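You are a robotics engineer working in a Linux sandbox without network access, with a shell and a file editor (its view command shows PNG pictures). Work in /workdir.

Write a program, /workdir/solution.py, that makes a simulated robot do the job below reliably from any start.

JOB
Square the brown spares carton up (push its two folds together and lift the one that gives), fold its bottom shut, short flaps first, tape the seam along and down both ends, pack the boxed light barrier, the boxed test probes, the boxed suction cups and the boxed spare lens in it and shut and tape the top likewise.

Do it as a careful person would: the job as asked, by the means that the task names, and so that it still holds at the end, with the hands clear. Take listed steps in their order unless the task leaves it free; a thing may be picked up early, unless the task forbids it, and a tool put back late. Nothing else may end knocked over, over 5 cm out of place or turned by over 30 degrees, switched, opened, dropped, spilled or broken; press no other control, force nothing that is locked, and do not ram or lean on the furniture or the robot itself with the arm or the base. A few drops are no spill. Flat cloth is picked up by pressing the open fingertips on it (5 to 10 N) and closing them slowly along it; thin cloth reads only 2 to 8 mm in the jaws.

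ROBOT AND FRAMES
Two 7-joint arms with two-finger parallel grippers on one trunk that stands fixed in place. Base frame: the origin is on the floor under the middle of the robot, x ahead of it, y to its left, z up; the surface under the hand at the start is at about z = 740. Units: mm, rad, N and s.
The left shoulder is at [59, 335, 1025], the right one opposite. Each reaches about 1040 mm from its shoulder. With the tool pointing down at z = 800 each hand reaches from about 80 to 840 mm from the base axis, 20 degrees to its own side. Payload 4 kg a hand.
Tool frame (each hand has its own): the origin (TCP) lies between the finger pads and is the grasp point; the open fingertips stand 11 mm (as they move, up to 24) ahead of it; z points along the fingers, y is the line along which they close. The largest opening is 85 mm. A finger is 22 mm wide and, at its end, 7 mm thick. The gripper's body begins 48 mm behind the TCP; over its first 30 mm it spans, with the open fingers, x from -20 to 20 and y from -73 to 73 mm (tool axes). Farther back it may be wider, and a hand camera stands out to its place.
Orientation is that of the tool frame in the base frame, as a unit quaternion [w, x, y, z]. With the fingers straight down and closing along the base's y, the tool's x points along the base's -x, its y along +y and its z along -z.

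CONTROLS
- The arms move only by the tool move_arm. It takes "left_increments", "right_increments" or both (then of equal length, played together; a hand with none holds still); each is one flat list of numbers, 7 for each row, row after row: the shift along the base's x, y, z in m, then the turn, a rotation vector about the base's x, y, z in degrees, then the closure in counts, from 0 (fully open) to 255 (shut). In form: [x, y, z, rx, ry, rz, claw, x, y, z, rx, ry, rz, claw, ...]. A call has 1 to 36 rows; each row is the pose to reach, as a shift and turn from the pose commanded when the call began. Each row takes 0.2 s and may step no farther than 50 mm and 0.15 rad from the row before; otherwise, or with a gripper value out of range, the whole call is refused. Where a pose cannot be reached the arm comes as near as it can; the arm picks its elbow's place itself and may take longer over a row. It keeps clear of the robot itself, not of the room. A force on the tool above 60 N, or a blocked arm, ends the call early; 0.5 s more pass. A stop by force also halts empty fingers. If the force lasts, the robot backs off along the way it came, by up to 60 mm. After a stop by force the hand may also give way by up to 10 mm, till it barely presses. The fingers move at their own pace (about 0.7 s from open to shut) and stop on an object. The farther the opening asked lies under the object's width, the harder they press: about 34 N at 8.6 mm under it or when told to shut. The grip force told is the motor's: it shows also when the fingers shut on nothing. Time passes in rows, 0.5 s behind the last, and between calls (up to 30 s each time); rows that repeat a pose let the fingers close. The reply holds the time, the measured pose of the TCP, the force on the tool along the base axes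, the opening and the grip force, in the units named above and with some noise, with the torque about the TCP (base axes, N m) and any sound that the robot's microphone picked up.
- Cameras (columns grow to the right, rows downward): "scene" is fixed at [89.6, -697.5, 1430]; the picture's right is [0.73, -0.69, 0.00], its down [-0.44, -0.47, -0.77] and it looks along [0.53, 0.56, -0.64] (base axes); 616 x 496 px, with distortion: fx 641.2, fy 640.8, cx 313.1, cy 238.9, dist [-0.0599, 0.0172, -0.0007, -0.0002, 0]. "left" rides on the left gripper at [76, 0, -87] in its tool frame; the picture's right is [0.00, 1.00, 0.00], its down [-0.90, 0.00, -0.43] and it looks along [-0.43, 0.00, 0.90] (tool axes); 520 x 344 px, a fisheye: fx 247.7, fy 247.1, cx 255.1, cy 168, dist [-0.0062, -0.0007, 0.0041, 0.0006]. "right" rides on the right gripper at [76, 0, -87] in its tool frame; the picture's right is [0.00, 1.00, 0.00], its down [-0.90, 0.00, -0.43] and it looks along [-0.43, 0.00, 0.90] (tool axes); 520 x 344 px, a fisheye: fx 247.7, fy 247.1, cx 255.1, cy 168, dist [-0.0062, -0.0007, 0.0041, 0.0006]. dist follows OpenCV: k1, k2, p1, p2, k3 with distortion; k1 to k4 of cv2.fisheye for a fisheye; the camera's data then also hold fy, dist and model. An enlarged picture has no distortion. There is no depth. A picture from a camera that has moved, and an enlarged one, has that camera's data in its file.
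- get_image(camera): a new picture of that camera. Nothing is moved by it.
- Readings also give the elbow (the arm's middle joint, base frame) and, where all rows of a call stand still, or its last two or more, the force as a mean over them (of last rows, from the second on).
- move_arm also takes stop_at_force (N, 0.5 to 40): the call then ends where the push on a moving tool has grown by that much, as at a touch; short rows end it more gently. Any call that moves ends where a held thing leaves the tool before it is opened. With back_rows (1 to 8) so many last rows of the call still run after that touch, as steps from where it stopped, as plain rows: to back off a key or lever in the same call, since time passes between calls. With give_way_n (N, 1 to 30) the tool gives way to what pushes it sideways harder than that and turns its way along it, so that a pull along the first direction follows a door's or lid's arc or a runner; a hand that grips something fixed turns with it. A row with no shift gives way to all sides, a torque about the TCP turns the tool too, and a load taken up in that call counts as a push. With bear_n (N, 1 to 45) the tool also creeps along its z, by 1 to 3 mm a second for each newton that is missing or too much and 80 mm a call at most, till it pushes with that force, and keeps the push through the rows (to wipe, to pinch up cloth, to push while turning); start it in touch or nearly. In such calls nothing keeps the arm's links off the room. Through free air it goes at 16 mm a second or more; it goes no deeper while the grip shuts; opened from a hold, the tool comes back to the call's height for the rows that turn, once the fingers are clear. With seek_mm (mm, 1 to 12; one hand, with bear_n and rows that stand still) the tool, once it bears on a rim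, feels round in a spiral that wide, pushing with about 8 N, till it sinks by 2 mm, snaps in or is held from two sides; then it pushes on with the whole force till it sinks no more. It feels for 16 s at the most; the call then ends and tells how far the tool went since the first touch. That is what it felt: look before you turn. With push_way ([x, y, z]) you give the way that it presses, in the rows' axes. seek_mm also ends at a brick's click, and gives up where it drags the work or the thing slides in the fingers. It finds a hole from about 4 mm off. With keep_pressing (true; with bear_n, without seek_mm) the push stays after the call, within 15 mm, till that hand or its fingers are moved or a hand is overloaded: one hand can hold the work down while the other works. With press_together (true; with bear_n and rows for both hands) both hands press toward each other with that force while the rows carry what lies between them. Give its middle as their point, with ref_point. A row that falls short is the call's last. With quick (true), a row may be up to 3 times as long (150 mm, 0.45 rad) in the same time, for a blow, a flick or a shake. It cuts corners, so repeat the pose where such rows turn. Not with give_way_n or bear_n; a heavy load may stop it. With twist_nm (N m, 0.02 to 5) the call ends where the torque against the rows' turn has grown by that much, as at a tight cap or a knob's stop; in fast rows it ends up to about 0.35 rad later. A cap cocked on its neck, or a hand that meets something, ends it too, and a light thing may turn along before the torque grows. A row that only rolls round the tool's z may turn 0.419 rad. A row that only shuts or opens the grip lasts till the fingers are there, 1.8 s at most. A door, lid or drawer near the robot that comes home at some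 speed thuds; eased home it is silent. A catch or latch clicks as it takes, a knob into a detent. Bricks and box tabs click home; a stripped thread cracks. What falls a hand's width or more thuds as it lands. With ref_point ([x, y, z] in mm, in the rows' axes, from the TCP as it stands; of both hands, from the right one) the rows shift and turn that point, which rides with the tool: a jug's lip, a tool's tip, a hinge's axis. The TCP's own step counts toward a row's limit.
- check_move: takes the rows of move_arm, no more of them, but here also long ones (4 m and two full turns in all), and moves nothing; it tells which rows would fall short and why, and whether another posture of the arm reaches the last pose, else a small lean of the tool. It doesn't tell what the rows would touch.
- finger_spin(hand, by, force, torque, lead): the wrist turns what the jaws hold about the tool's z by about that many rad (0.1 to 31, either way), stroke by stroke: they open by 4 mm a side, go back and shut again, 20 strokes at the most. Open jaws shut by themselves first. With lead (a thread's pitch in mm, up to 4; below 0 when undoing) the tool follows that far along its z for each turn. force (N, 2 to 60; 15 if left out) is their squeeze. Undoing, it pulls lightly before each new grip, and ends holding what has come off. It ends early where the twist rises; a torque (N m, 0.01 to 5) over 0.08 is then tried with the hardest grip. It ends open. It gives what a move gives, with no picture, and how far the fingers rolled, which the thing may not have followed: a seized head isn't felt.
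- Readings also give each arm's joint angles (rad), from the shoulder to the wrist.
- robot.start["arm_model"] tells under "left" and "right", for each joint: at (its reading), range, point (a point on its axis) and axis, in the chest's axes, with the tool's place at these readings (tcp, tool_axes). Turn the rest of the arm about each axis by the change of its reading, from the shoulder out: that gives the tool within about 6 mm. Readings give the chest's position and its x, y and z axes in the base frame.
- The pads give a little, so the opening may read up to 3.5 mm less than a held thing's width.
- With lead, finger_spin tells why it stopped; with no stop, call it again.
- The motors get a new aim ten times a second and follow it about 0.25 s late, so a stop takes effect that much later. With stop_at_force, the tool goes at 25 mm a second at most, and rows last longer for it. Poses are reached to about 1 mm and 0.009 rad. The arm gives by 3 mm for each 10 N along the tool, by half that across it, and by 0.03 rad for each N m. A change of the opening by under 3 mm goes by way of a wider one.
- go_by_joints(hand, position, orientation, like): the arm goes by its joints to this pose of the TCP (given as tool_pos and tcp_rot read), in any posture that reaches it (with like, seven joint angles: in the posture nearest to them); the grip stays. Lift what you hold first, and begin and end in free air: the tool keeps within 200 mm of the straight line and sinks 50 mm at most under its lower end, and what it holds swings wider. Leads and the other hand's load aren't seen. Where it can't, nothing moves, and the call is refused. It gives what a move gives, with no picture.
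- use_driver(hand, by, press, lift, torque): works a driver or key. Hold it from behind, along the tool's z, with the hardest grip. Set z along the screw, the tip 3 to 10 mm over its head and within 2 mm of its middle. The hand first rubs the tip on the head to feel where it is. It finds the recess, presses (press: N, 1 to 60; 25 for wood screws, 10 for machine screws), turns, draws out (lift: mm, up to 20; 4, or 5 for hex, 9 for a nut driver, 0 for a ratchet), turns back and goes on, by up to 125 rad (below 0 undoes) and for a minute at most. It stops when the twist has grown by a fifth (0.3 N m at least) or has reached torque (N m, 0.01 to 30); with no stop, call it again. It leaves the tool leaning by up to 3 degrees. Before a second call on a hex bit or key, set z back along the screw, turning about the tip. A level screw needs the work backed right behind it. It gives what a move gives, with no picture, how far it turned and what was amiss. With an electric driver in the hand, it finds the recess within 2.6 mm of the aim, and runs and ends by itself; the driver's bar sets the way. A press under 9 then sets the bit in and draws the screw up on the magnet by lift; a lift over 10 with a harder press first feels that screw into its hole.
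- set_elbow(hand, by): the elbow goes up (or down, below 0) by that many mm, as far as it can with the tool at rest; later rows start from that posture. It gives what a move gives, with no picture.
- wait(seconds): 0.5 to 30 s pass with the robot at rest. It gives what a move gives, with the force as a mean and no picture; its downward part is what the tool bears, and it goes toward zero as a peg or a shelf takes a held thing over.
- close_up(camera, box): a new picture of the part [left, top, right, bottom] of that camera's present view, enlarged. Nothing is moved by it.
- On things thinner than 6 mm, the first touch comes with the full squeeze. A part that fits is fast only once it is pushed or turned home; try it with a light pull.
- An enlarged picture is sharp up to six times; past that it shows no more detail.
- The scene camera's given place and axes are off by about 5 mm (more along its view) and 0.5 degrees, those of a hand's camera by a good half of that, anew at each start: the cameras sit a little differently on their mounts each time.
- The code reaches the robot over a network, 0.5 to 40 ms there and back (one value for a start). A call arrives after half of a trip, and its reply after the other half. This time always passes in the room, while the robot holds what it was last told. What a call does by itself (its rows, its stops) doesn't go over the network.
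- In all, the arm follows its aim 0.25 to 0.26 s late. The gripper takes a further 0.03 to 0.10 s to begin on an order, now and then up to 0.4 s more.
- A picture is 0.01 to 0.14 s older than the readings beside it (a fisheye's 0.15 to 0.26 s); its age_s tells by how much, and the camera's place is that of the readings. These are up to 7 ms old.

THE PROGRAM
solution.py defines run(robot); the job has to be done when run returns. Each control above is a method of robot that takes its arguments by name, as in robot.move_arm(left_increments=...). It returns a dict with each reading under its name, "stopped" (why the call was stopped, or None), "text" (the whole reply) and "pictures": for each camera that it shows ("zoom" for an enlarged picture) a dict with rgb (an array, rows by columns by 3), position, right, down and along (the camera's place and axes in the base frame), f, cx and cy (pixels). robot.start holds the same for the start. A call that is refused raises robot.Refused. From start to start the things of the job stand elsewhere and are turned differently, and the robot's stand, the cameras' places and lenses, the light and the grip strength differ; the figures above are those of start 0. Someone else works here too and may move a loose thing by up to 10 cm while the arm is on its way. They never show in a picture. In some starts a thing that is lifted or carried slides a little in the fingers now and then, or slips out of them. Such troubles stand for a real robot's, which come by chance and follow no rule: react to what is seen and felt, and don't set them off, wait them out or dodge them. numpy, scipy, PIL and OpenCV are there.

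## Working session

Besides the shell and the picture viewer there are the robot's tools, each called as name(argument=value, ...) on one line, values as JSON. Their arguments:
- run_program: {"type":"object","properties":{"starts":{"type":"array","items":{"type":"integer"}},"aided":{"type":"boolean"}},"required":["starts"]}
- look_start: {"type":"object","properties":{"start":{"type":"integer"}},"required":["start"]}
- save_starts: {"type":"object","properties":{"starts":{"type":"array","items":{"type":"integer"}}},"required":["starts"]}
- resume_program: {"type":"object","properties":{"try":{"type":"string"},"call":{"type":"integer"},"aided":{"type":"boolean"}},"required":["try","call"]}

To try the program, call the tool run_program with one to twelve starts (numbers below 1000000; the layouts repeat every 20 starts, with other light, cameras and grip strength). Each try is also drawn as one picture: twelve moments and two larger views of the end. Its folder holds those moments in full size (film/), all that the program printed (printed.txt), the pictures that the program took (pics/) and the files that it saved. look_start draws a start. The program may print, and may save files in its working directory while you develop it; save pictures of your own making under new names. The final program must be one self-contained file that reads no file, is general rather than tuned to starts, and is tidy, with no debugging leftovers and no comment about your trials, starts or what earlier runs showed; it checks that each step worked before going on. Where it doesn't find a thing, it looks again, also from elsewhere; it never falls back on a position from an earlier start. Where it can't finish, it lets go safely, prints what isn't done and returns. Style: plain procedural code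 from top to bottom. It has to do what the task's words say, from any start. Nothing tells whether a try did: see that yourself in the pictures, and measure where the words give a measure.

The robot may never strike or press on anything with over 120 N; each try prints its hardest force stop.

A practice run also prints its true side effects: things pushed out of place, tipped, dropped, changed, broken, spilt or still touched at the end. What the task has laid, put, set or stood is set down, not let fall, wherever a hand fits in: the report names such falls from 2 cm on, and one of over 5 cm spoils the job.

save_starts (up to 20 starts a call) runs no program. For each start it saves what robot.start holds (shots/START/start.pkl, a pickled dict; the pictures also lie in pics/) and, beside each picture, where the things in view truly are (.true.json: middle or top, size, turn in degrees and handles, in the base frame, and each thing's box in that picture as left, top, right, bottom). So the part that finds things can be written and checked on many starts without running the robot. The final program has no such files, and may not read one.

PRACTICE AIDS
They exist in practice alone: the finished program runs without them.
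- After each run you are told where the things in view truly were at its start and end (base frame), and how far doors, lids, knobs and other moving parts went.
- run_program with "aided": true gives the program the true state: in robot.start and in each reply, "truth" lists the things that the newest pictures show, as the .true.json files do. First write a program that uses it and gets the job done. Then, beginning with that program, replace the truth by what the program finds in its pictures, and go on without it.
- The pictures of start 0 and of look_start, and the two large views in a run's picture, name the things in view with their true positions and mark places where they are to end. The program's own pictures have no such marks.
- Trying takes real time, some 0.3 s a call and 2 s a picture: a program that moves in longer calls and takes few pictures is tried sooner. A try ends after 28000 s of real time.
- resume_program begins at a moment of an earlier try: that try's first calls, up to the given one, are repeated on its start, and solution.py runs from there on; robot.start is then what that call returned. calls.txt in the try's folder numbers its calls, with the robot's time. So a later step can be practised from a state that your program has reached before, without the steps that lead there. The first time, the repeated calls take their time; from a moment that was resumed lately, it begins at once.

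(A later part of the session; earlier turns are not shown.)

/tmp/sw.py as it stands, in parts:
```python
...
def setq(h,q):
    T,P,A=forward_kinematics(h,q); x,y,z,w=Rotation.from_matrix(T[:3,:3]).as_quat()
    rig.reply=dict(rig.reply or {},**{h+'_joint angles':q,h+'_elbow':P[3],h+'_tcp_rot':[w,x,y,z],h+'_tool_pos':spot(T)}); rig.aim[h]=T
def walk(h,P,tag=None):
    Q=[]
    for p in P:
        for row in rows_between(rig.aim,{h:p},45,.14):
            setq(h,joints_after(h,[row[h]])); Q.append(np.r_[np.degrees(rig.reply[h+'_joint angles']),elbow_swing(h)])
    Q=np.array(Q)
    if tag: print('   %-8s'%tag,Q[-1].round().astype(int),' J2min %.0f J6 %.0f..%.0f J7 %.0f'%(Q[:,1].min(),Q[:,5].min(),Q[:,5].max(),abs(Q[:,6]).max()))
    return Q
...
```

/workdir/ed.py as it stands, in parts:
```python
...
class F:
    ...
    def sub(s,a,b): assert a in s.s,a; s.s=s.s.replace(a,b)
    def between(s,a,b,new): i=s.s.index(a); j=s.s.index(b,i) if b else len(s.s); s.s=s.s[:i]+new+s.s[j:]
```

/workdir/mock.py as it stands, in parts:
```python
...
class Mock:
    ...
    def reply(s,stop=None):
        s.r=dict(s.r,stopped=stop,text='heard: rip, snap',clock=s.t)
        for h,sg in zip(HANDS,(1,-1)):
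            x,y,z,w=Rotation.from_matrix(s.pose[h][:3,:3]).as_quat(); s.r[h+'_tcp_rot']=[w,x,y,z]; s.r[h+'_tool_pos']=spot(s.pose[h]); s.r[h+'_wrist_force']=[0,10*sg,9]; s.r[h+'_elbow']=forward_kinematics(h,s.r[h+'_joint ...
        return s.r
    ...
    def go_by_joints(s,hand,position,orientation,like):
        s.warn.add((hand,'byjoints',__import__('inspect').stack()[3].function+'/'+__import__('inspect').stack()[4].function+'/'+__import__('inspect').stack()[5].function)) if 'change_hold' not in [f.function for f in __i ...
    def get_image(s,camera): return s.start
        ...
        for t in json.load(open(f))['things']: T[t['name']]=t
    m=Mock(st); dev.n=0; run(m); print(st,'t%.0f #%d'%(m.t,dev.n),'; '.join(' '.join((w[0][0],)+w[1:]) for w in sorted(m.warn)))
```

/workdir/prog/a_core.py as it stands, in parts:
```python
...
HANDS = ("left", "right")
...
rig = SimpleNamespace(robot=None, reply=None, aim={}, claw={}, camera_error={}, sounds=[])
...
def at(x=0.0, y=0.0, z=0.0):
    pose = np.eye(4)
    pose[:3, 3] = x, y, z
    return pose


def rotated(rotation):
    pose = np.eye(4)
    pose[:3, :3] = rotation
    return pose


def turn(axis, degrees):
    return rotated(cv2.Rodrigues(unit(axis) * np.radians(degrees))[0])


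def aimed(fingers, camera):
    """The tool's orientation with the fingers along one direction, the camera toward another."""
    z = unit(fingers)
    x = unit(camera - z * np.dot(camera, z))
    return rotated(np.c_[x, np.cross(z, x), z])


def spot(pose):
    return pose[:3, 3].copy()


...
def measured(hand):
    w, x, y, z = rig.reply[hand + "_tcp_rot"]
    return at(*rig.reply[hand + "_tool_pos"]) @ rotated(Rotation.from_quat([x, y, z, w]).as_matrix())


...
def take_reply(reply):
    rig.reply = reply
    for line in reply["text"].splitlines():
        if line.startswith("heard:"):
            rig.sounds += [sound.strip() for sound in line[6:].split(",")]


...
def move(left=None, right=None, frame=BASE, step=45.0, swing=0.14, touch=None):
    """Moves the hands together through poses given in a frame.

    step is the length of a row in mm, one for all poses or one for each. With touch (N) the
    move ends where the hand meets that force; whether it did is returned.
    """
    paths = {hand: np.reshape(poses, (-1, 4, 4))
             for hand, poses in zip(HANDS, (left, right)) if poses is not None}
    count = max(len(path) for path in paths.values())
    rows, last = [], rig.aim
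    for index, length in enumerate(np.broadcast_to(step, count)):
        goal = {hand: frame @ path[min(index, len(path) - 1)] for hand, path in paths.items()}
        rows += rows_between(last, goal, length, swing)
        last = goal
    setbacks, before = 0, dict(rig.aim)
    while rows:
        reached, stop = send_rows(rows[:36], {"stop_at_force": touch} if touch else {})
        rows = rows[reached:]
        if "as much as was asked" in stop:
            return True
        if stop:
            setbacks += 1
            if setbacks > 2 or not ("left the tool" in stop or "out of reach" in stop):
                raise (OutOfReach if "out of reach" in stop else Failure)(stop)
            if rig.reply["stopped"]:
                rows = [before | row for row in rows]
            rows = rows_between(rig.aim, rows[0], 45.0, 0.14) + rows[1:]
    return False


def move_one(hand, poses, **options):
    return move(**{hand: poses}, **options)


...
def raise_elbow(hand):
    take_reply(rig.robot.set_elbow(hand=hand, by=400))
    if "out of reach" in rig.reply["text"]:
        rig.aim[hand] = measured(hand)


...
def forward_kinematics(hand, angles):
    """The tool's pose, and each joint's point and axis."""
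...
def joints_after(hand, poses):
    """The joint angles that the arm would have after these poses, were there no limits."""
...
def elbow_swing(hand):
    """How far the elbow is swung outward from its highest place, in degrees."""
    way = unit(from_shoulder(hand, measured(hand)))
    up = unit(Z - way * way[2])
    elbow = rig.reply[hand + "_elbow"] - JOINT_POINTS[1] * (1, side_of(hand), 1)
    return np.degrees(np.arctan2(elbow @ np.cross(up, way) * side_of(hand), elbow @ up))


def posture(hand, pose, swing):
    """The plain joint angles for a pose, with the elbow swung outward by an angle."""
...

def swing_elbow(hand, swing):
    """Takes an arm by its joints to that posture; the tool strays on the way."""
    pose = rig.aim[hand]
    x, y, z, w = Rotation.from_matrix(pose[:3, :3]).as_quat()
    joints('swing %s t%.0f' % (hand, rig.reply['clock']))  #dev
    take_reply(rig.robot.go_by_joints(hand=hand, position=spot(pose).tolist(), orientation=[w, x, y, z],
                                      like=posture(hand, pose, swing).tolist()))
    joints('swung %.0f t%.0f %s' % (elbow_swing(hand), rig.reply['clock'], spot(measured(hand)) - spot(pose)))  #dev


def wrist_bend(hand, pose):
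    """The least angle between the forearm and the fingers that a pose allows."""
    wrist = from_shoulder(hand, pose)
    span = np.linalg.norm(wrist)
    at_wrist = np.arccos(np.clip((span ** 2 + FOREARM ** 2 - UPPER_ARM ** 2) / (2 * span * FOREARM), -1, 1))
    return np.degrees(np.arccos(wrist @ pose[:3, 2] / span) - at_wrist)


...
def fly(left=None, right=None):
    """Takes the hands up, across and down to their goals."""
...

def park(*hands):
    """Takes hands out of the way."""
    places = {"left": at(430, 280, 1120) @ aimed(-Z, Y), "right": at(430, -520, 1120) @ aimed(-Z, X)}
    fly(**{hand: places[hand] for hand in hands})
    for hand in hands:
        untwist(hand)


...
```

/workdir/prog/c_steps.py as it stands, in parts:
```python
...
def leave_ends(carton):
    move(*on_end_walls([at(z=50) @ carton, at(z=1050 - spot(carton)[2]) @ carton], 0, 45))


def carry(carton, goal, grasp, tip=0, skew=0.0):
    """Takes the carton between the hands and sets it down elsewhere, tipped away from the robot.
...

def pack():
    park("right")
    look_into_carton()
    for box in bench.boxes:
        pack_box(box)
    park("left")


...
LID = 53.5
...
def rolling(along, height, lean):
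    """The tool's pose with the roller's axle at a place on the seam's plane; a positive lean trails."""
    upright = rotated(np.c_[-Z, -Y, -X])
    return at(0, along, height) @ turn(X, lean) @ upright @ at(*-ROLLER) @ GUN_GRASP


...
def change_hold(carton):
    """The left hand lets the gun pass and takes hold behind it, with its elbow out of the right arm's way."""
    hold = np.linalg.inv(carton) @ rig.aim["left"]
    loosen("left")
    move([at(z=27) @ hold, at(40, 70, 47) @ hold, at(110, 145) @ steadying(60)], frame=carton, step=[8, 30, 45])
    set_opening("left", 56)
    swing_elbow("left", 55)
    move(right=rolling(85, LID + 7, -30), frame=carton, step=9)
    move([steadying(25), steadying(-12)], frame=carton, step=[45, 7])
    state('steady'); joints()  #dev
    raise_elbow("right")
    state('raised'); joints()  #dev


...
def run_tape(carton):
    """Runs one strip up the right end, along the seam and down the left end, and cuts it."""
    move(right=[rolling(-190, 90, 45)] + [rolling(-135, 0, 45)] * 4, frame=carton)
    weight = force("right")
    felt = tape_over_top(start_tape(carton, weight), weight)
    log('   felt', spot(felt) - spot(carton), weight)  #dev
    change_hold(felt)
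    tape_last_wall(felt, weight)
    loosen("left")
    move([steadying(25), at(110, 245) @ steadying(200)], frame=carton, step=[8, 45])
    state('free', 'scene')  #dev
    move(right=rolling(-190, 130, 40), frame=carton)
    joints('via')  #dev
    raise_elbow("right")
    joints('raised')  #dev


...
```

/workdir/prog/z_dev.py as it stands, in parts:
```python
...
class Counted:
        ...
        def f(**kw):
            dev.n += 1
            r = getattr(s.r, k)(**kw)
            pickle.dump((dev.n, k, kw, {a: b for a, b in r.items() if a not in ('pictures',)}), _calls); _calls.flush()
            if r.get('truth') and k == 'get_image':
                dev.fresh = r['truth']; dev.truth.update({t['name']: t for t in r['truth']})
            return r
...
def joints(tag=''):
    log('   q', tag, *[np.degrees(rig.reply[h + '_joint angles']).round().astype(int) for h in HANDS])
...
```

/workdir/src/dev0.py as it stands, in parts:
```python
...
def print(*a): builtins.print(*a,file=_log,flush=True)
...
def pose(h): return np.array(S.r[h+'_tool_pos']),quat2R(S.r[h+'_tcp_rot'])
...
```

```bash
cd /workdir; V=left python3 mock.py 4 | awk '{k=$0; sub(/ +/," ",k)} k!=p {print} {p=k}' | sed -E 's/ +/ /g; s/\[ /[/' | awk 'BEGIN{ORS=" | "} {if($1!=q){printf "\n%s ",$1}; q=$1; $1="";$2=""; print}' | cut -c1-330 | sed -n '12,200p'
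```

```text
release_box   [32 41 9 118 -3 -3 -11] | 
put_box_down   [35 28 13 114 -2 14 -11] | 
park   [39 13 17 98 2 44 -13] |   [54 15 37 99 -7 45 -106] |   [42 9 42 85 -6 88 -90] | 
slide   [27 8 23 85 -3 88 81] |   [45 28 9 79 -31 56 60] |   [36 47 -6 95 -47 22 87] |   [31 50 -6 88 -40 33 93] | 
park   [37 32 3 71 -31 64 71] |   [55 35 37 72 -51 74 -103] |   [50 10 53 85 -8 89 -88] | 
open_carton   [50 10 53 85 -8 89 -88] |   [61 34 43 67 -27 85 -112] |   [61 41 39 84 -33 63 -105] |   [50 50 19 90 -27 43 -108] | 
both_on_folds   [51 50 19 87 -27 44 -109] |   [10 52 -22 105 -52 18 -63] | 
open_carton   [-2 25 -11 106 -38 52 -72] | 
square_up   [-2 18 -9 97 -34 65 -83] |   [32 29 -8 64 -11 76 -128] | 
reach_for_ends   [32 29 -8 64 -11 76 -128] |   [0 23 -20 98 -45 54 -82] |   [0 23 -20 99 -45 53 -82] |   [-2 45 -28 109 -58 28 -54] | 
carry   [-13 87 -74 130 -19 -60 -35] |   [-8 93 -90 64 -146 -72 26] |   [-12 93 -90 66 -146 -73 27] |   [-16 73 -81 101 -116 -33 14] |   [15 36 -24 121 -119 18 -21] |   [11 34 -24 125 -117 20 -20] | 
leave_ends   [2 13 -25 109 -49 41 -92] | 
fold_short_flaps   [-14 18 -32 126 -92 51 -41] |   [8 46 -27 124 -126 47 1] |   [-4 37 -29 130 -113 47 -8] | 
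shut   [13 12 -22 91 -23 55 -124] | 
fold_long_flaps   [-11 57 -42 113 -107 44 -4] |   [2 56 -28 126 -128 65 66] |   [-3 55 -33 123 -124 56 43] |   [-12 52 -33 128 -115 58 39] |   [1 41 -42 117 -113 18 -17] | 
start_tape   [1 41 -41 117 -113 18 -16] |   [1 41 -41 117 -114 18 -16] | 
tape_over_top   [1 41 -41 117 -114 18 -16] | 
change_hold   [2 61 -31 45 -27 88 -77] |   [8 72 -58 56 -1 62 -92] | 
tape_last_wall   [8 72 -58 56 -1 62 -92] |   [8 72 -58 57 -1 61 -92] | 
run_tape   [-12 59 -64 38 -5 102 -94] | 
park   [-12 59 -63 38 -5 102 -94] |   [-11 58 -58 38 -9 102 -121] |   [-35 14 -55 83 12 89 -110] | 
reach_for_ends   [-33 14 -53 83 11 89 -119] |   [-27 25 -66 111 -20 28 -115] |   [-26 26 -66 111 -20 27 -115] |   [-13 41 -54 121 -48 4 -78] | 
carry   [-5 50 -54 117 -49 -4 -76] |   [0 48 -37 102 -42 22 -75] |   [-4 47 -38 104 -41 23 -73] |   [-5 70 -66 132 -18 -58 -55] |   [12 66 -12 68 -48 76 -104] |   [9 65 -11 71 -47 77 -101] |   [-8 90 -77 132 -20 -68 -34] |   [-8 100 -97 62 -137 -75 24] |   [-11 100 -97 65 -137 -76 24] |   [-16 85 -86 102 -99 -40 7] |   [-14 80 -
leave_ends   [-27 60 -108 109 -117 -51 -10] | 
look_into_carton   [-31 34 -82 108 -170 -29 -122] |   [25 36 -45 58 -160 -80 -162] | 
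take_box   [18 47 -76 58 -135 -88 -24] |   [22 47 -73 73 -151 -110 -37] |   [21 59 -66 88 -141 -89 -41] |   [22 64 -63 91 -137 -83 -42] |   [23 67 -61 92 -134 -80 -43] |   [22 62 -64 90 -138 -85 -42] | 
lower_into_carton   [22 47 -72 73 -151 -110 -37] |   [36 33 -33 73 -169 -103 -147] |   [33 38 -30 63 -171 -60 -157] |   [32 41 -30 72 -170 -49 -157] |   [35 54 -25 80 -166 -28 -157] |   [36 57 -24 80 -166 -25 -158] | 
release_box   [36 57 -24 80 -166 -25 -158] | 
lower_into_carton   [32 40 -30 70 -171 -51 -157] | 
look_into_carton   [33 38 -30 63 -171 -60 -157] |   [32 33 -29 58 -170 -79 -156] | 
take_box   [19 43 -67 58 -143 -85 6] |   [-22 34 -75 86 -147 -85 23] |   [-16 46 -63 105 -133 -61 12] |   [-13 51 -57 108 -126 -53 6] |   [-11 54 -54 109 -122 -50 3] |   [-14 49 -59 107 -128 -55 8] | 
lower_into_carton   [-22 34 -75 86 -147 -85 24] |   [0 19 -30 87 -170 -76 -132] |   [45 50 -27 34 -159 -99 -159] |   [42 50 -27 48 -159 -85 -162] |   [41 59 -25 63 -156 -63 -166] |   [41 61 -25 63 -155 -60 -166] | 
release_box   [41 61 -25 63 -155 -60 -166] | 
lower_into_carton   [42 50 -27 45 -159 -89 -162] | 
look_into_carton   [45 50 -27 34 -159 -99 -160] |   [30 34 -34 58 -167 -79 -158] | 
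take_box   [22 40 -57 58 -150 -83 -59] |   [-5 47 -58 60 -155 -111 -34] |   [6 69 -51 41 -144 -106 -26] |   [5 73 -50 45 -143 -99 -27] |   [5 75 -49 46 -142 -97 -27] |   [5 71 -50 44 -144 -101 -27] | 
lower_into_carton   [-5 47 -58 60 -155 -111 -34] |   [6 40 -29 60 -171 -108 -126] |   [33 38 -29 63 -172 -59 -156] |   [33 41 -29 72 -171 -49 -156] |   [36 53 -24 79 -168 -29 -157] | 
release_box   [36 53 -24 79 -168 -29 -157] | 
lower_into_carton   [33 40 -29 70 -172 -52 -156] | 
look_into_carton   [33 38 -29 63 -172 -59 -156] |   [32 33 -28 58 -171 -79 -155] | 
take_box   [27 36 -42 58 -162 -80 -98] |   [15 51 -35 34 -153 -100 -71] |   [10 55 -34 58 -152 -74 -77] |   [10 59 -33 62 -150 -67 -79] |   [10 61 -32 63 -149 -63 -79] |   [10 58 -33 61 -150 -69 -78] | 
lower_into_carton   [15 51 -35 34 -153 -100 -71] |   [17 49 -25 35 -161 -98 -131] |   [45 50 -25 34 -161 -99 -159] |   [43 50 -25 46 -161 -87 -161] |   [42 58 -23 62 -159 -64 -164] | 
release_box   [42 58 -23 62 -159 -64 -164] | 
lower_into_carton   [44 49 -25 43 -161 -91 -160] | 
look_into_carton   [45 50 -25 34 -161 -99 -159] |   [31 33 -31 58 -169 -79 -157] | 
park   [19 45 -71 58 -139 -87 17] |   [-45 33 -94 83 -147 -98 46] | 
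untwist   [-42 19 -70 83 -162 -91 154] |   [-45 18 -70 77 -163 -96 157] | 
fold_short_flaps   [12 8 9 79 -1 93 -103] |   [9 20 -2 130 -98 62 -31] |   [9 25 -2 132 -101 63 -25] |   [23 53 -5 124 -126 65 0] |   [14 45 -3 132 -115 67 -2] | 
shut   [33 13 5 102 -37 48 -108] | 
fold_long_flaps   [6 58 -14 113 -111 67 -5] |   [16 63 -7 124 -127 84 61] |   [12 60 -10 122 -123 76 40] |   [5 58 -7 127 -115 79 39] |   [21 43 -11 120 -118 39 -14] | 
start_tape   [21 44 -11 120 -118 39 -14] | 
tape_over_top   [21 44 -11 120 -118 39 -13] |   [21 44 -11 120 -119 39 -13] | 
change_hold   [8 62 -8 51 -45 89 -63] |   [7 77 -57 59 0 57 -88] | 
tape_last_wall   [7 77 -57 59 0 57 -88] | 
run_tape   [-16 62 -63 48 -3 94 -88] | 
park   [-16 62 -63 48 -3 94 -88] |   [-15 60 -56 48 -9 94 -115] |   [-34 14 -54 83 11 89 -109] | 
The   is packed, shut and taped. | 
4   #318 l J5 look_into_carton; l J5 lower_into_carton; l J6- carry; l J6- leave_ends; l J6- look_into_carton; l J6- lower_into_carton; l J6- park; l J6- put_box_down; l J6- release_box; l J6- take_box; l J6- untwist; l byjoints untwist/park/pack; l near grip; l near put_box_down | 
```

```bash
cd /workdir; cat > /tmp/sw3.py <<'E'
exec(open('/tmp/sw2.py').read().split("for gx,gy")[0])
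for kx,ky,yaw in ((450,-200,10),(465,-210,20),(450,-140,10),(465,-150,20)):
  for mid in (121.5,54):
    K = at(kx, ky, 740+mid) @ turn(Z, yaw); o=[]
    for s in (-35,-25,-15,-5,5):
      setq('right',posture('right',K@rolling(-190,90,45),s))
      Q=walk('right',[K@rolling(*p) for p in [(-110, 0, 55), (-108, 50, 45),(-103,LID+12,-15),(15, LID + 7, -10), (85, LID + 7, -30)]])
      o.append('%d: %s J6>%d'%(s,Q[-1,[0,1,2,7]].round().astype(int),Q[:,5].min()))
    print(kx,ky,yaw,mid,' '.join(o))
E
python3 /tmp/sw3.py | sed -E 's/ +/ /g'
```

```text
450 -200 10 121.5 -35: [-55 -38 -89 -51] J6>21 -25: [-55 -42 -84 -58] J6>21 -15: [-56 -49 -78 -67] J6>22 -5: [-59 -56 -70 -79] J6>25 5: [-62 -64 -62 -92] J6>32
450 -200 10 54 -35: [-63 -71 -66 -93] J6>1 -25: [-62 -70 -68 -91] J6>3 -15: [-61 -67 -70 -87] J6>5 -5: [-61 -67 -71 -86] J6>8 5: [-62 -69 -69 -90] J6>13
465 -210 20 121.5 -35: [-43 -26 -86 -38] J6>20 -25: [-44 -34 -79 -48] J6>20 -15: [-46 -40 -74 -57] J6>21 -5: [-49 -46 -70 -67] J6>23 5: [-52 -53 -64 -77] J6>26
465 -210 20 54 -35: [-53 -53 -75 -70] J6>2 -25: [-54 -54 -74 -71] J6>2 -15: [-54 -54 -74 -71] J6>4 -5: [-54 -55 -73 -73] J6>6 5: [-55 -58 -71 -77] J6>9
450 -140 10 121.5 -35: [-61 -40 -98 -50] J6>19 -25: [-61 -42 -96 -53] J6>19 -15: [-60 -48 -88 -63] J6>20 -5: [-61 -56 -78 -76] J6>23 5: [-64 -65 -67 -91] J6>30
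450 -140 10 54 -35: [85 24 16 -6] J6>-62 -25: [ 66 24 -10 6] J6>-71 -15: [ 49 28 -36 19] J6>-82 -5: [ 37 35 -56 32] J6>-93 5: [-64 -72 -71 -92] J6>7
465 -150 20 121.5 -35: [ 22 26 -72 31] J6>19 -25: [ -55 -26 -105 -33] J6>19 -15: [-52 -36 -90 -48] J6>20 -5: [-52 -44 -81 -61] J6>20 5: [-54 -53 -73 -73] J6>22
465 -150 20 54 -35: [ 63 17 -14 6] J6>-63 -25: [ 46 21 -36 14] J6>-71 -15: [ 33 27 -55 25] J6>-81 -5: [-58 -67 -70 -87] J6>0 5: [-58 -65 -72 -84] J6>3
```

```bash
cd /workdir; sed -i 's/for s in (-35,-25,-15,-5,5)/for s in (0,10,20,30,40)/' /tmp/sw3.py; python3 /tmp/sw3.py | sed -E 's/ +/ /g'
```

```text
450 -200 10 121.5 0: [-60 -60 -66 -85] J6>28 10: [-64 -68 -58 -98] J6>37 20: [ -70 -76 -49 -113] J6>49 30: [ -80 -86 -35 -133] J6>42 40: [-230 35 -267 -47] J6>21
450 -200 10 54 0: [-62 -68 -70 -87] J6>10 10: [-63 -71 -67 -92] J6>16 20: [ -65 -76 -62 -100] J6>32 30: [-239 70 -246 -91] J6>1 40: [-236 60 -255 -77] J6>2
465 -210 20 121.5 0: [-50 -50 -67 -71] J6>24 10: [-54 -56 -62 -82] J6>29 20: [-59 -64 -55 -94] J6>37 30: [ -66 -72 -47 -109] J6>41 40: [-215 25 -260 -36] J6>19
465 -210 20 54 0: [-54 -57 -72 -75] J6>7 10: [-56 -60 -69 -80] J6>12 20: [-57 -64 -66 -86] J6>20 30: [-230 55 -250 -73] J6>0 40: [-227 46 -257 -60] J6>2
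450 -140 10 121.5 0: [-62 -61 -73 -83] J6>26 10: [-66 -69 -62 -98] J6>36 20: [ -71 -77 -52 -113] J6>45 30: [-237 37 -279 -45] J6>19 40: [-238 35 -282 -42] J6>18
450 -140 10 54 0: [-65 -75 -68 -97] J6>2 10: [-64 -73 -70 -93] J6>11 20: [-65 -76 -66 -99] J6>27 30: [ -92 -25 -156 -13] J6>-57 40: [-135 -27 -216 15] J6>-79
465 -150 20 121.5 0: [-53 -48 -77 -67] J6>21 10: [-56 -57 -69 -79] J6>25 20: [-59 -64 -62 -92] J6>33 30: [ -65 -73 -53 -106] J6>36 40: [-161 -21 -249 23] J6>19
465 -150 20 54 0: [-58 -65 -71 -85] J6>1 10: [-58 -65 -72 -84] J6>5 20: [-58 -67 -70 -87] J6>12 30: [ -96 -17 -162 -8] J6>-51 40: [-142 -20 -222 14] J6>-70
```

```bash
cd /workdir; python3 - <<'E'
from ed import F
with F('prog/c_steps.py') as f:
    f.sub('''    move(right=[rolling(-190, 90, 45)] + [rolling(-135, 0, 45)] * 4, frame=carton)
''','''    move(right=rolling(-190, 90, 45), frame=carton)
    swing_elbow("right", 8)
    move(right=[rolling(-135, 0, 45)] * 4, frame=carton)
''')
    f.sub('''def pack():
    park("right")''','''def pack():
    park(*HANDS)''')
with F('mock.py') as f:
    f.sub("if 'change_hold' not in [f.function for f in __import__('inspect').stack()] else 0","if 'untwist' in [f.function for f in __import__('inspect').stack()] else 0")
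    f.sub("for w in sorted(m.warn))","for w in sorted(m.warn) if w[1]!='J6-')")
E
./mk.sh a_core.py b_vision.py c_steps.py z_dev.py; ls shots | tr '\n' ' '; (python3 mock.py 0 1 2 3 4 5 6 7 8 9 > /tmp/m1.txt 2>&1 & python3 mock.py 10 11 12 13 14 15 16 17 18 19 > /tmp/m2.txt 2>&1; wait); cat /tmp/m1.txt /tmp/m2.txt | grep -v "^The carton" | cut -c1-400
```

```text
0 1 10 11 12 13 14 15 16 17 18 19 2 3 4 5 6 7 8 9 0 t616 #335 l byjoints untwist/park/pack
1 t608 #329 l byjoints untwist/park/pack
2 t587 #314 l J5 change_hold; l J5 fold_long_flaps; l J5 fold_short_flaps; l J5 shut; l J5 start_tape; l J5 tape_over_top; l byjoints untwist/park/pack
3 t603 #327 l byjoints untwist/park/pack
4 t593 #318 l byjoints untwist/park/pack; l near grip; l near put_box_down
5 t590 #317 l byjoints untwist/park/pack
6 t610 #325 l byjoints untwist/park/pack
7 t599 #322 l byjoints untwist/park/pack
8 t647 #361 l J5 change_hold; l J5 fold_long_flaps; l J5 fold_short_flaps; l J5 shut; l J5 start_tape; l J5 tape_over_top; l J7 put_box_down; l J7 release_box; l byjoints untwist/park/pack; l near grip; l near put_box_down
9 t637 #345 l byjoints untwist/park/pack
10 t592 #317 l byjoints untwist/park/pack
11 t595 #319 l byjoints untwist/park/pack
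12 t613 #333 l byjoints untwist/park/pack; r byjoints untwist/find_things/run
13 t661 #370 l J5 change_hold; l J5 fold_long_flaps; l J5 fold_short_flaps; l J5 shut; l J5 start_tape; l J5 tape_over_top; l J7 fold_long_flaps; l J7 fold_short_flaps; l byjoints untwist/park/pack
14 t674 #378 l byjoints untwist/park/pack; l near carry; r J1 untwist; r J5 untwist; r J7 untwist; r byjoints untwist/park/pack; r byjoints untwist/park/tape
15 t609 #330 l byjoints untwist/park/pack
16 t577 #304 l byjoints untwist/park/pack
17 t634 #341 l byjoints untwist/park/pack
18 t609 #327 l byjoints untwist/park/pack
19 t669 #372 l byjoints untwist/park/pack
```

```bash
cd /workdir; python3 - <<'E'
from ed import F
with F('prog/a_core.py') as f:
    f.between('def swing_elbow(','def wrist_bend','''def go_by_joints(hand, pose, swing):
    """Takes an arm by its joints to that posture; the tool strays on the way."""
    x, y, z, w = Rotation.from_matrix(pose[:3, :3]).as_quat()
    joints('by joints %s t%.0f' % (hand, rig.reply['clock']))  #dev
    take_reply(rig.robot.go_by_joints(hand=hand, position=spot(pose).tolist(), orientation=[w, x, y, z],
                                      like=posture(hand, pose, swing).tolist()))
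    rig.aim[hand] = measured(hand) if rig.reply["stopped"] else pose
    joints('swung %.0f t%.0f %s %s' % (elbow_swing(hand), rig.reply['clock'], spot(measured(hand)) - spot(pose), rig.reply['stopped'] or ''))  #dev


''')
    f.between('def park(',None,'''PARKING = {"left": at(430, 280, 1120) @ aimed(-Z, Y), "right": at(430, -520, 1120) @ aimed(-Z, X)}


def park(*hands):
    """Takes hands out of the way."""
    fly(**{hand: PARKING[hand] for hand in hands})
    for hand in hands:
        untwist(hand)


def untwist(hand):
    """Brings an arm that has wound itself up back to its plain posture."""
    if abs(elbow_swing(hand)) > 30:
        raise_elbow(hand)
    angles = rig.reply[hand + "_joint angles"]
    if angles[1] < -0.1 or abs(angles[2]) > 1.7 or abs(angles[4]) > 2.2 or angles[5] < 0:
        move_one(hand, at(z=max(1120 - spot(rig.aim[hand])[2], 0)) @ rig.aim[hand])
        go_by_joints(hand, PARKING[hand], 0)
''')
    f.sub('''    setbacks, before = 0, dict(rig.aim)''','''    setbacks, before = 0, dict(rig.aim)''')
with F('prog/c_steps.py') as f:
    f.sub('swing_elbow("right", 8)','go_by_joints("right", rig.aim["right"], 8)')
    f.sub('swing_elbow("left", 55)','go_by_joints("left", rig.aim["left"], 55)')
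    f.sub('''at(z=1050 - spot(carton)[2]) @ carton], 0, 45))
''','''at(z=1050 - spot(carton)[2]) @ carton], 0, 45))
    for hand in HANDS:
        untwist(hand)
''')
    f.sub('''def pack():
    park(*HANDS)''','''def pack():
    park("right")''')
with F('mock.py') as f:
    f.sub("a=rig.aim[hand]; rig.aim[hand]=forward_kinematics(hand,like)[0]; s.r[hand+'_joint angles']=joints_after(hand,[a]); return s.reply()","a=at(*position)@rotated(Rotation.from_quat([*orientation[1:],orientation[0]]).as_matrix()); s.pose[hand]=a; rig.aim[hand]=forward_kinematics(hand,like)[0]; s.r[hand+'_joint angles']=joints_after(hand,[a]); return s.reply()")
E
./mk.sh a_core.py b_vision.py c_steps.py z_dev.py; (python3 mock.py 2 8 > /tmp/m1.txt 2>&1 & python3 mock.py 13 14 > /tmp/m2.txt 2>&1; wait); cat /tmp/m1.txt /tmp/m2.txt | grep -v "^The carton" | cut -c1-400
```

```text
2 t585 #313 l J5 untwist; l byjoints untwist/leave_ends/square_up
8 t648 #361 l J5 untwist; l J7 put_box_down; l J7 release_box; l byjoints untwist/leave_ends/square_up; l near grip; l near put_box_down
13 t665 #374 l J5 untwist; l byjoints untwist/leave_ends/square_up; l byjoints untwist/leave_ends/turn_over; r J1 drag_gun; r J1 untwist; r byjoints untwist/park/tape
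14 t667 #373 l J5 untwist; l byjoints untwist/leave_ends/turn_over; l near carry; r J1 untwist; r byjoints untwist/park/tape
```

run_program(starts=[24,41,42,48,54], aided=true)

```text
start 24: the program ran to its end; ended at 717 s after 392 calls; force stops 0; side effects: sp carton back top is still touched; sp carton front top is still touched; sp gun is still touched; picture: runs/050_start24/film.png
truly, at the start (base frame, mm): brown spares carton middle [453.0, -171.0, 742.0], turned -79.0 degrees; boxed light barrier middle [315.0, 10.0, 756.0], turned -53.0 degrees; brown spares carton inside top [409.0, -180.0, 813.0], turned -79.0 degrees; boxed test probes middle [457.0, 158.0, 753.0], turned 103.0 degrees; boxed suction cups middle [507.0, 38.0, 757.0], turned -11.0 degrees; boxed spare lens middle [637.0, 83.0, 760.0], turned -53.0 degrees; brown spares carton back wall middle [479.0, -308.0, 751.0], turned to 178.0 degrees (shut 90.0, open 0.0); brown spares carton back top flap middle [564.0, -292.0, 751.0], turned to 0.0 degrees (shut 90.0, open 0.0); brown spares carton right wall middle [485.0, -338.0, 744.0], turned to 2.0 degrees (shut 90.0, open 0.0); brown spares carton back bottom flap middle [394.0, -325.0, 751.0], turned to 0.0 degrees (shut 90.0, open 0.0); brown spares carton right top flap middle [566.0, -322.0, 744.0], turned to -0.0 degrees (shut 90.0, open 0.0); brown spares carton left wall middle [447.0, -141.0, 748.0], turned to 2.0 degrees (shut 90.0, open 0.0); brown spares carton right bottom flap middle [404.0, -354.0, 744.0], turned to -0.0 degrees (shut 90.0, open 0.0); brown spares carton front top flap middle [537.0, -155.0, 742.0], turned to 0.0 degrees (shut 90.0, open 0.0); brown spares carton left top flap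 middle [528.0, -126.0, 748.0], turned to 0.0 degrees (shut 90.0, open 0.0); brown spares carton front bottom flap middle [368.0, -187.0, 742.0], turned to 0.0 degrees (shut 90.0, open 0.0)
truly, at the end (base frame, mm): brown spares carton middle [531.0, -172.0, 792.0], turned -82.0 degrees; boxed suction cups middle [470.0, -228.0, 796.0], turned -82.0 degrees; brown spares carton left top flap middle [452.0, -119.0, 839.0], turned to 89.7 degrees (shut 90.0, open 0.0); brown spares carton left wall middle [446.0, -84.0, 792.0], turned to 88.5 degrees (shut 90.0, open 0.0); red tape gun middle [477.0, -303.0, 985.0], turned -81.0 degrees; brown spares carton back top flap middle [425.0, -191.0, 843.0], turned to 90.0 degrees (shut 90.0, open 0.0); brown spares carton front top flap middle [496.0, -177.0, 843.0], turned to 90.0 degrees (shut 90.0, open 0.0); brown spares carton back wall middle [390.0, -196.0, 792.0], turned to 91.5 degrees (shut 90.0, open 0.0); brown spares carton right top flap middle [469.0, -250.0, 839.0], turned to 89.7 degrees (shut 90.0, open 0.0); brown spares carton right bottom flap middle [469.0, -250.0, 745.0], turned to 89.7 degrees (shut 90.0, open 0.0); brown spares carton right wall middle [475.0, -285.0, 792.0], turned to 88.5 degrees (shut 90.0, open 0.0); leaflet middle [764.0, -337.0, 873.0], turned -87.0 degrees; cream tape roll middle [330.0, 260.0, 764.0], turned -90.0 degrees; cream tape roll middle [600.0, 250.0, 764.0], turned -90.0 degrees
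truly, parts that move: brown spares carton back wall turns from 90 (shut) to 0 (open) degrees: 178 at the start, 82.6 to 178 on the way, 91.5 at the end; brown spares carton back top flap turns from 90 (shut) to 0 (open) degrees: 0 at the start, -1.2 to 90.3 on the way, 90 at the end; brown spares carton right wall turns from 90 (shut) to 0 (open) degrees: 2 at the start, 2 to 97.4 on the way, 88.5 at the end; brown spares carton back bottom flap turns from 90 (shut) to 0 (open) degrees: 0 at the start, 0 to 90.4 on the way, 90 at the end; brown spares carton right top flap turns from 90 (shut) to 0 (open) degrees: -0 at the start, -0 to 90.2 on the way, 89.7 at the end; brown spares carton left wall turns from 90 (shut) to 0 (open) degrees: 2 at the start, 2 to 97.4 on the way, 88.5 at the end; brown spares carton right bottom flap turns from 90 (shut) to 0 (open) degrees: -0 at the start, -0 to 91.4 on the way, 89.7 at the end; brown spares carton front top flap turns from 90 (shut) to 0 (open) degrees: 0 at the start, -1.9 to 90 on the way, 90 at the end
Stopped: the right hand finds nothing to press on. Not done: tape the top.

start 41: the program ran to its end; ended at 348 s after 193 calls; force stops 0; side effects: sp gun is still touched; picture: runs/050_start41/film.png
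truly, at the start (base frame, mm): brown spares carton middle [406.0, -206.0, 742.0], turned -74.0 degrees; boxed light barrier middle [523.0, 175.0, 756.0], turned 17.0 degrees; brown spares carton inside top [363.0, -218.0, 813.0], turned -74.0 degrees; boxed test probes middle [375.0, -1.0, 753.0], turned 136.0 degrees; boxed suction cups middle [492.0, 66.0, 757.0], turned 0.0 degrees; boxed spare lens middle [488.0, -38.0, 760.0], turned -153.0 degrees; brown spares carton back wall middle [444.0, -341.0, 751.0], turned to 178.0 degrees (shut 90.0, open 0.0); brown spares carton back top flap middle [527.0, -317.0, 751.0], turned to 0.0 degrees (shut 90.0, open 0.0); brown spares carton right wall middle [453.0, -370.0, 744.0], turned to 2.0 degrees (shut 90.0, open 0.0); brown spares carton back bottom flap middle [361.0, -364.0, 751.0], turned to 0.0 degrees (shut 90.0, open 0.0); cream tape roll middle [380.0, 260.0, 764.0], turned -90.0 degrees; brown spares carton right top flap middle [532.0, -347.0, 744.0], turned to -0.0 degrees (shut 90.0, open 0.0); brown spares carton right bottom flap middle [373.0, -392.0, 744.0], turned to -0.0 degrees (shut 90.0, open 0.0); brown spares carton left wall middle [398.0, -177.0, 748.0], turned to 2.0 degrees (shut 90.0, open 0.0); brown spares carton front top flap middle [489.0, -182.0, 742.0], turned to 0.0 degrees (shut 90.0, open 0.0); brown spares carton left top flap middle [477.0, -155.0, 748.0], turned to 0.0 degrees (shut 90.0, open 0.0)
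truly, at the end (base frame, mm): brown spares carton middle [391.0, -219.0, 861.0], turned -73.0 degrees; boxed light barrier middle [523.0, 175.0, 756.0], turned 17.0 degrees; brown spares carton inside top [460.0, -198.0, 906.0], turned -73.0 degrees; boxed test probes middle [374.0, 45.0, 753.0], turned 136.0 degrees; boxed suction cups middle [562.0, 84.0, 757.0], turned 0.0 degrees; boxed spare lens middle [424.0, 125.0, 760.0], turned -153.0 degrees; red tape gun middle [434.0, -106.0, 1072.0], turned -76.0 degrees; brown spares carton left bottom flap middle [440.0, -135.0, 908.0], turned to 90.0 degrees (shut 90.0, open 0.0); brown spares carton back bottom flap middle [495.0, -189.0, 912.0], turned to 90.4 degrees (shut 90.0, open 0.0); brown spares carton back wall middle [529.0, -178.0, 861.0], turned to 90.7 degrees (shut 90.0, open 0.0); brown spares carton left wall middle [430.0, -101.0, 861.0], turned to 89.3 degrees (shut 90.0, open 0.0); brown spares carton front bottom flap middle [425.0, -209.0, 912.0], turned to 90.3 degrees (shut 90.0, open 0.0); brown spares carton right bottom flap middle [480.0, -262.0, 908.0], turned to 90.0 degrees (shut 90.0, open 0.0); brown spares carton back top flap middle [529.0, -178.0, 775.0], turned to 0.3 degrees (shut 90.0, open 0.0); brown spares carton left top flap middle [430.0, -101.0, 779.0], turned to 0.0 degrees (shut 90.0, open 0.0); brown spares carton right wall middle [490.0, -296.0, 861.0], turned to 89.3 degrees (shut 90.0, open 0.0)
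truly, parts that move: brown spares carton back wall turns from 90 (shut) to 0 (open) degrees: 178 at the start, 82.4 to 178 on the way, 90.7 at the end; brown spares carton back top flap turns from 90 (shut) to 0 (open) degrees: 0 at the start, -1 to 4.3 on the way, 0.3 at the end; brown spares carton right wall turns from 90 (shut) to 0 (open) degrees: 2 at the start, 2 to 97.6 on the way, 89.3 at the end; brown spares carton back bottom flap turns from 90 (shut) to 0 (open) degrees: 0 at the start, 0 to 90.4 on the way, 90.4 at the end; brown spares carton right top flap turns from 90 (shut) to 0 (open) degrees: -0 at the start, -0 to -0 on the way, -0 at the end; brown spares carton right bottom flap turns from 90 (shut) to 0 (open) degrees: -0 at the start, -0 to 93.5 on the way, 90 at the end; brown spares carton left wall turns from 90 (shut) to 0 (open) degrees: 2 at the start, 2 to 97.6 on the way, 89.3 at the end; brown spares carton front top flap turns from 90 (shut) to 0 (open) degrees: 0 at the start, -4.6 to 1.5 on the way, -2 at the end
Stopped: stopped in row 16 (right hand): the arm was blocked (forearm on the robot's body); the commanded pose is now the measured one. Not done: tape the bottom, turn the carton over, pack the boxes, fold the top shut, tape the top.

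start 42: the program ran to its end; ended at 806 s after 439 calls; force stops 0; side effects: none; picture: runs/050_start42/film.png
truly, at the start (base frame, mm): brown spares carton middle [528.0, -181.0, 742.0], turned -89.0 degrees; boxed light barrier middle [484.0, -2.0, 756.0], turned 161.0 degrees; brown spares carton inside top [483.0, -181.0, 813.0], turned -89.0 degrees; boxed test probes middle [361.0, 150.0, 753.0], turned 37.0 degrees; boxed suction cups middle [706.0, 23.0, 757.0], turned -24.0 degrees; boxed spare lens middle [502.0, 187.0, 760.0], turned -48.0 degrees; brown spares carton back bottom flap middle [444.0, -322.0, 751.0], turned to 0.0 degrees (shut 90.0, open 0.0); brown spares carton back wall middle [530.0, -321.0, 751.0], turned to 178.0 degrees (shut 90.0, open 0.0); brown spares carton front bottom flap middle [441.0, -182.0, 742.0], turned to 0.0 degrees (shut 90.0, open 0.0); brown spares carton left bottom flap middle [445.0, -152.0, 748.0], turned to 0.0 degrees (shut 90.0, open 0.0); brown spares carton left wall middle [527.0, -151.0, 748.0], turned to 2.0 degrees (shut 90.0, open 0.0); brown spares carton right bottom flap middle [448.0, -352.0, 744.0], turned to -0.0 degrees (shut 90.0, open 0.0); brown spares carton right wall middle [530.0, -351.0, 744.0], turned to 2.0 degrees (shut 90.0, open 0.0); brown spares carton back top flap middle [616.0, -319.0, 751.0], turned to 0.0 degrees (shut 90.0, open 0.0); brown spares carton front top flap middle [614.0, -179.0, 742.0], turned to 0.0 degrees (shut 90.0, open 0.0); brown spares carton left top flap middle [610.0, -149.0, 748.0], turned to 0.0 degrees (shut 90.0, open 0.0)
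truly, at the end (base frame, mm): brown spares carton middle [530.0, -174.0, 792.0], turned -83.0 degrees; cream tape roll middle [380.0, 310.0, 764.0], turned -90.0 degrees; red tape gun middle [488.0, -518.0, 769.0], turned 9.0 degrees; brown spares carton right top flap middle [467.0, -250.0, 839.0], turned to 90.0 degrees (shut 90.0, open 0.0); brown spares carton right wall middle [472.0, -285.0, 792.0], turned to 88.7 degrees (shut 90.0, open 0.0); brown tape roll middle [410.0, -710.0, 764.0], turned -90.0 degrees; cream tape roll middle [650.0, 300.0, 764.0], turned -90.0 degrees; brown spares carton back top flap middle [424.0, -190.0, 843.0], turned to 90.2 degrees (shut 90.0, open 0.0); brown spares carton front top flap middle [495.0, -178.0, 843.0], turned to 90.3 degrees (shut 90.0, open 0.0)
truly, parts that move: brown spares carton back bottom flap turns from 90 (shut) to 0 (open) degrees: 0 at the start, -0.1 to 90.4 on the way, 90 at the end; brown spares carton back wall turns from 90 (shut) to 0 (open) degrees: 178 at the start, 84.1 to 178 on the way, 91.3 at the end; brown spares carton front bottom flap turns from 90 (shut) to 0 (open) degrees: 0 at the start, 0 to 90.4 on the way, 90 at the end; brown spares carton left bottom flap turns from 90 (shut) to 0 (open) degrees: 0 at the start, 0 to 94.2 on the way, 89.7 at the end; brown spares carton left wall turns from 90 (shut) to 0 (open) degrees: 2 at the start, 2 to 95.9 on the way, 88.7 at the end; brown spares carton right bottom flap turns from 90 (shut) to 0 (open) degrees: -0 at the start, -0 to 93.3 on the way, 89.7 at the end; brown spares carton right wall turns from 90 (shut) to 0 (open) degrees: 2 at the start, 2 to 95.9 on the way, 88.7 at the end; brown spares carton back top flap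 turns from 90 (shut) to 0 (open) degrees: 0 at the start, -1.2 to 90.4 on the way, 90.2 at the end
The carton is packed, shut and taped.

start 48: the program ran to its end; ended at 80 s after 59 calls; force stops 0; side effects: sp sensor is still touched; picture: runs/050_start48/film.png
truly, at the start (base frame, mm): brown spares carton middle [469.0, -130.0, 742.0], turned -92.0 degrees; boxed light barrier middle [409.0, 35.0, 756.0], turned -21.0 degrees; brown spares carton inside top [425.0, -128.0, 813.0], turned -92.0 degrees; boxed test probes middle [627.0, 47.0, 753.0], turned 72.0 degrees; boxed suction cups middle [296.0, 20.0, 757.0], turned -165.0 degrees; boxed spare lens middle [431.0, 135.0, 760.0], turned 132.0 degrees; brown spares carton back wall middle [464.0, -269.0, 751.0], turned to 178.0 degrees (shut 90.0, open 0.0); brown spares carton back bottom flap middle [377.0, -266.0, 751.0], turned to 0.0 degrees (shut 90.0, open 0.0); brown spares carton back top flap middle [550.0, -273.0, 751.0], turned to 0.0 degrees (shut 90.0, open 0.0); cream tape roll middle [330.0, 310.0, 764.0], turned -90.0 degrees; red tape gun middle [439.0, -516.0, 769.0], turned 10.0 degrees; brown spares carton front bottom flap middle [383.0, -126.0, 742.0], turned to 0.0 degrees (shut 90.0, open 0.0); cream tape roll middle [600.0, 300.0, 764.0], turned -90.0 degrees; brown spares carton left wall middle [470.0, -100.0, 748.0], turned to 2.0 degrees (shut 90.0, open 0.0); brown spares carton front top flap middle [555.0, -133.0, 742.0], turned to 0.0 degrees (shut 90.0, open 0.0); brown spares carton left bottom flap middle [388.0, -96.0, 748.0], turned to 0.0 degrees (shut 90.0, open 0.0)
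truly, at the end (base frame, mm): brown spares carton middle [469.0, -130.0, 742.0], turned -92.0 degrees; boxed light barrier middle [335.0, 110.0, 800.0], turned -21.0 degrees; brown spares carton inside top [425.0, -128.0, 813.0], turned -92.0 degrees; boxed test probes middle [627.0, 47.0, 753.0], turned 72.0 degrees; boxed suction cups middle [296.0, 20.0, 757.0], turned -165.0 degrees; boxed spare lens middle [431.0, 135.0, 760.0], turned 132.0 degrees; cream tape roll middle [330.0, 310.0, 764.0], turned -90.0 degrees; brown spares carton left bottom flap middle [388.0, -96.0, 748.0], turned to 0.0 degrees (shut 90.0, open 0.0); brown spares carton front bottom flap middle [383.0, -126.0, 742.0], turned to 0.0 degrees (shut 90.0, open 0.0); brown spares carton left wall middle [470.0, -100.0, 748.0], turned to 2.0 degrees (shut 90.0, open 0.0); brown spares carton left top flap middle [553.0, -103.0, 748.0], turned to 0.0 degrees (shut 90.0, open 0.0); cream tape roll middle [600.0, 300.0, 764.0], turned -90.0 degrees; brown spares carton front top flap middle [555.0, -133.0, 742.0], turned to 0.0 degrees (shut 90.0, open 0.0); red tape gun middle [439.0, -516.0, 769.0], turned 10.0 degrees; brown spares carton back bottom flap middle [377.0, -266.0, 751.0], turned to 0.0 degrees (shut 90.0, open 0.0); brown tape roll middle [360.0, -710.0, 764.0], turned -90.0 degrees
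truly, parts that move: brown spares carton back wall turns from 90 (shut) to 0 (open) degrees: 178 at the start, 178 to 178 on the way, 178 at the end; brown spares carton back bottom flap turns from 90 (shut) to 0 (open) degrees: 0 at the start, 0 to 0 on the way, 0 at the end; brown spares carton back top flap turns from 90 (shut) to 0 (open) degrees: 0 at the start, 0 to 0 on the way, 0 at the end; brown spares carton front bottom flap turns from 90 (shut) to 0 (open) degrees: 0 at the start, 0 to 0 on the way, 0 at the end; brown spares carton left wall turns from 90 (shut) to 0 (open) degrees: 2 at the start, 2 to 2 on the way, 2 at the end; brown spares carton front top flap turns from 90 (shut) to 0 (open) degrees: 0 at the start, 0 to 0 on the way, 0 at the end; brown spares carton left bottom flap turns from 90 (shut) to 0 (open) degrees: 0 at the start, 0 to 0 on the way, 0 at the end; brown spares carton right wall turns from 90 (shut) to 0 (open) degrees: 2 at the start, 2 to 2 on the way, 2 at the end
Stopped: left hand out of reach, approached as far as the arm can: row 1 (row 1: joint 4 at its end (1 is at the shoulder); short by 6.0 mm and 0.0 rad). Not done: square the carton up, fold the bottom shut, tape the bottom, turn the carton over, pack the boxes, fold the top shut, tape the top.

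start 54: the program ran to its end; ended at 284 s after 164 calls; force stops 0; side effects: sp carton back bottom is still touched; sp carton front bottom is still touched; sp gun is still touched; picture: runs/050_start54/film.png
truly, at the start (base frame, mm): brown spares carton middle [397.0, -17.0, 742.0], turned -104.0 degrees; boxed light barrier middle [277.0, 192.0, 756.0], turned -119.0 degrees; brown spares carton inside top [354.0, -6.0, 813.0], turned -104.0 degrees; boxed test probes middle [397.0, 262.0, 753.0], turned -151.0 degrees; boxed suction cups middle [475.0, 162.0, 757.0], turned 31.0 degrees; boxed spare lens middle [513.0, 257.0, 760.0], turned 149.0 degrees; cream tape roll middle [550.0, 400.0, 764.0], turned -90.0 degrees; cream tape roll middle [280.0, 410.0, 764.0], turned -90.0 degrees; brown spares carton back top flap middle [446.0, -174.0, 751.0], turned to 0.0 degrees (shut 90.0, open 0.0); brown spares carton back wall middle [362.0, -152.0, 751.0], turned to 178.0 degrees (shut 90.0, open 0.0); brown spares carton front top flap middle [480.0, -38.0, 742.0], turned to 0.0 degrees (shut 90.0, open 0.0); brown spares carton left top flap middle [484.0, -8.0, 748.0], turned to 0.0 degrees (shut 90.0, open 0.0); brown spares carton right top flap middle [434.0, -202.0, 744.0], turned to -0.0 degrees (shut 90.0, open 0.0); brown spares carton left wall middle [404.0, 13.0, 748.0], turned to 2.0 degrees (shut 90.0, open 0.0); brown spares carton right wall middle [355.0, -182.0, 744.0], turned to 2.0 degrees (shut 90.0, open 0.0); brown spares carton back bottom flap middle [278.0, -131.0, 751.0], turned to 0.0 degrees (shut 90.0, open 0.0)
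truly, at the end (base frame, mm): brown spares carton middle [392.0, -176.0, 861.0], turned -78.0 degrees; brown spares carton inside top [462.0, -161.0, 906.0], turned -78.0 degrees; boxed suction cups middle [566.0, 179.0, 757.0], turned 31.0 degrees; brown spares carton left bottom flap middle [447.0, -97.0, 908.0], turned to 90.0 degrees (shut 90.0, open 0.0); brown spares carton left wall middle [440.0, -62.0, 861.0], turned to 89.3 degrees (shut 90.0, open 0.0); red tape gun middle [533.0, -478.0, 1014.0], turned 96.0 degrees; brown spares carton front bottom flap middle [426.0, -168.0, 912.0], turned to 90.3 degrees (shut 90.0, open 0.0); brown spares carton back bottom flap middle [497.0, -154.0, 912.0], turned to 90.3 degrees (shut 90.0, open 0.0); brown spares carton back wall middle [532.0, -147.0, 861.0], turned to 90.7 degrees (shut 90.0, open 0.0); brown spares carton right bottom flap middle [476.0, -226.0, 908.0], turned to 90.0 degrees (shut 90.0, open 0.0); brown spares carton left top flap middle [440.0, -62.0, 779.0], turned to 0.0 degrees (shut 90.0, open 0.0); brown spares carton front top flap middle [389.0, -177.0, 775.0], turned to -3.5 degrees (shut 90.0, open 0.0); brown spares carton back top flap middle [530.0, -147.0, 775.0], turned to 3.2 degrees (shut 90.0, open 0.0); brown spares carton right wall middle [484.0, -261.0, 861.0], turned to 89.3 degrees (shut 90.0, open 0.0); brown spares carton right top flap middle [484.0, -261.0, 779.0], turned to 0.0 degrees (shut 90.0, open 0.0); brown tape roll middle [530.0, -610.0, 764.0], turned -90.0 degrees
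truly, parts that move: brown spares carton back top flap turns from 90 (shut) to 0 (open) degrees: 0 at the start, 0 to 3.2 on the way, 3.2 at the end; brown spares carton back wall turns from 90 (shut) to 0 (open) degrees: 178 at the start, 84.2 to 178 on the way, 90.7 at the end; brown spares carton front top flap turns from 90 (shut) to 0 (open) degrees: 0 at the start, -3.6 to 0.8 on the way, -3.5 at the end; brown spares carton left top flap turns from 90 (shut) to 0 (open) degrees: 0 at the start, 0 to 0 on the way, 0 at the end; brown spares carton right top flap turns from 90 (shut) to 0 (open) degrees: -0 at the start, -0 to -0 on the way, 0 at the end; brown spares carton left wall turns from 90 (shut) to 0 (open) degrees: 2 at the start, 2 to 95.8 on the way, 89.3 at the end; brown spares carton right wall turns from 90 (shut) to 0 (open) degrees: 2 at the start, 2 to 95.8 on the way, 89.3 at the end; brown spares carton back bottom flap turns from 90 (shut) to 0 (open) degrees: 0 at the start, -0.2 to 90.3 on the way, 90.3 at the end
Stopped: it found no way there; nothing moved. Not done: tape the bottom, turn the carton over, pack the boxes, fold the top shut, tape the top.
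```

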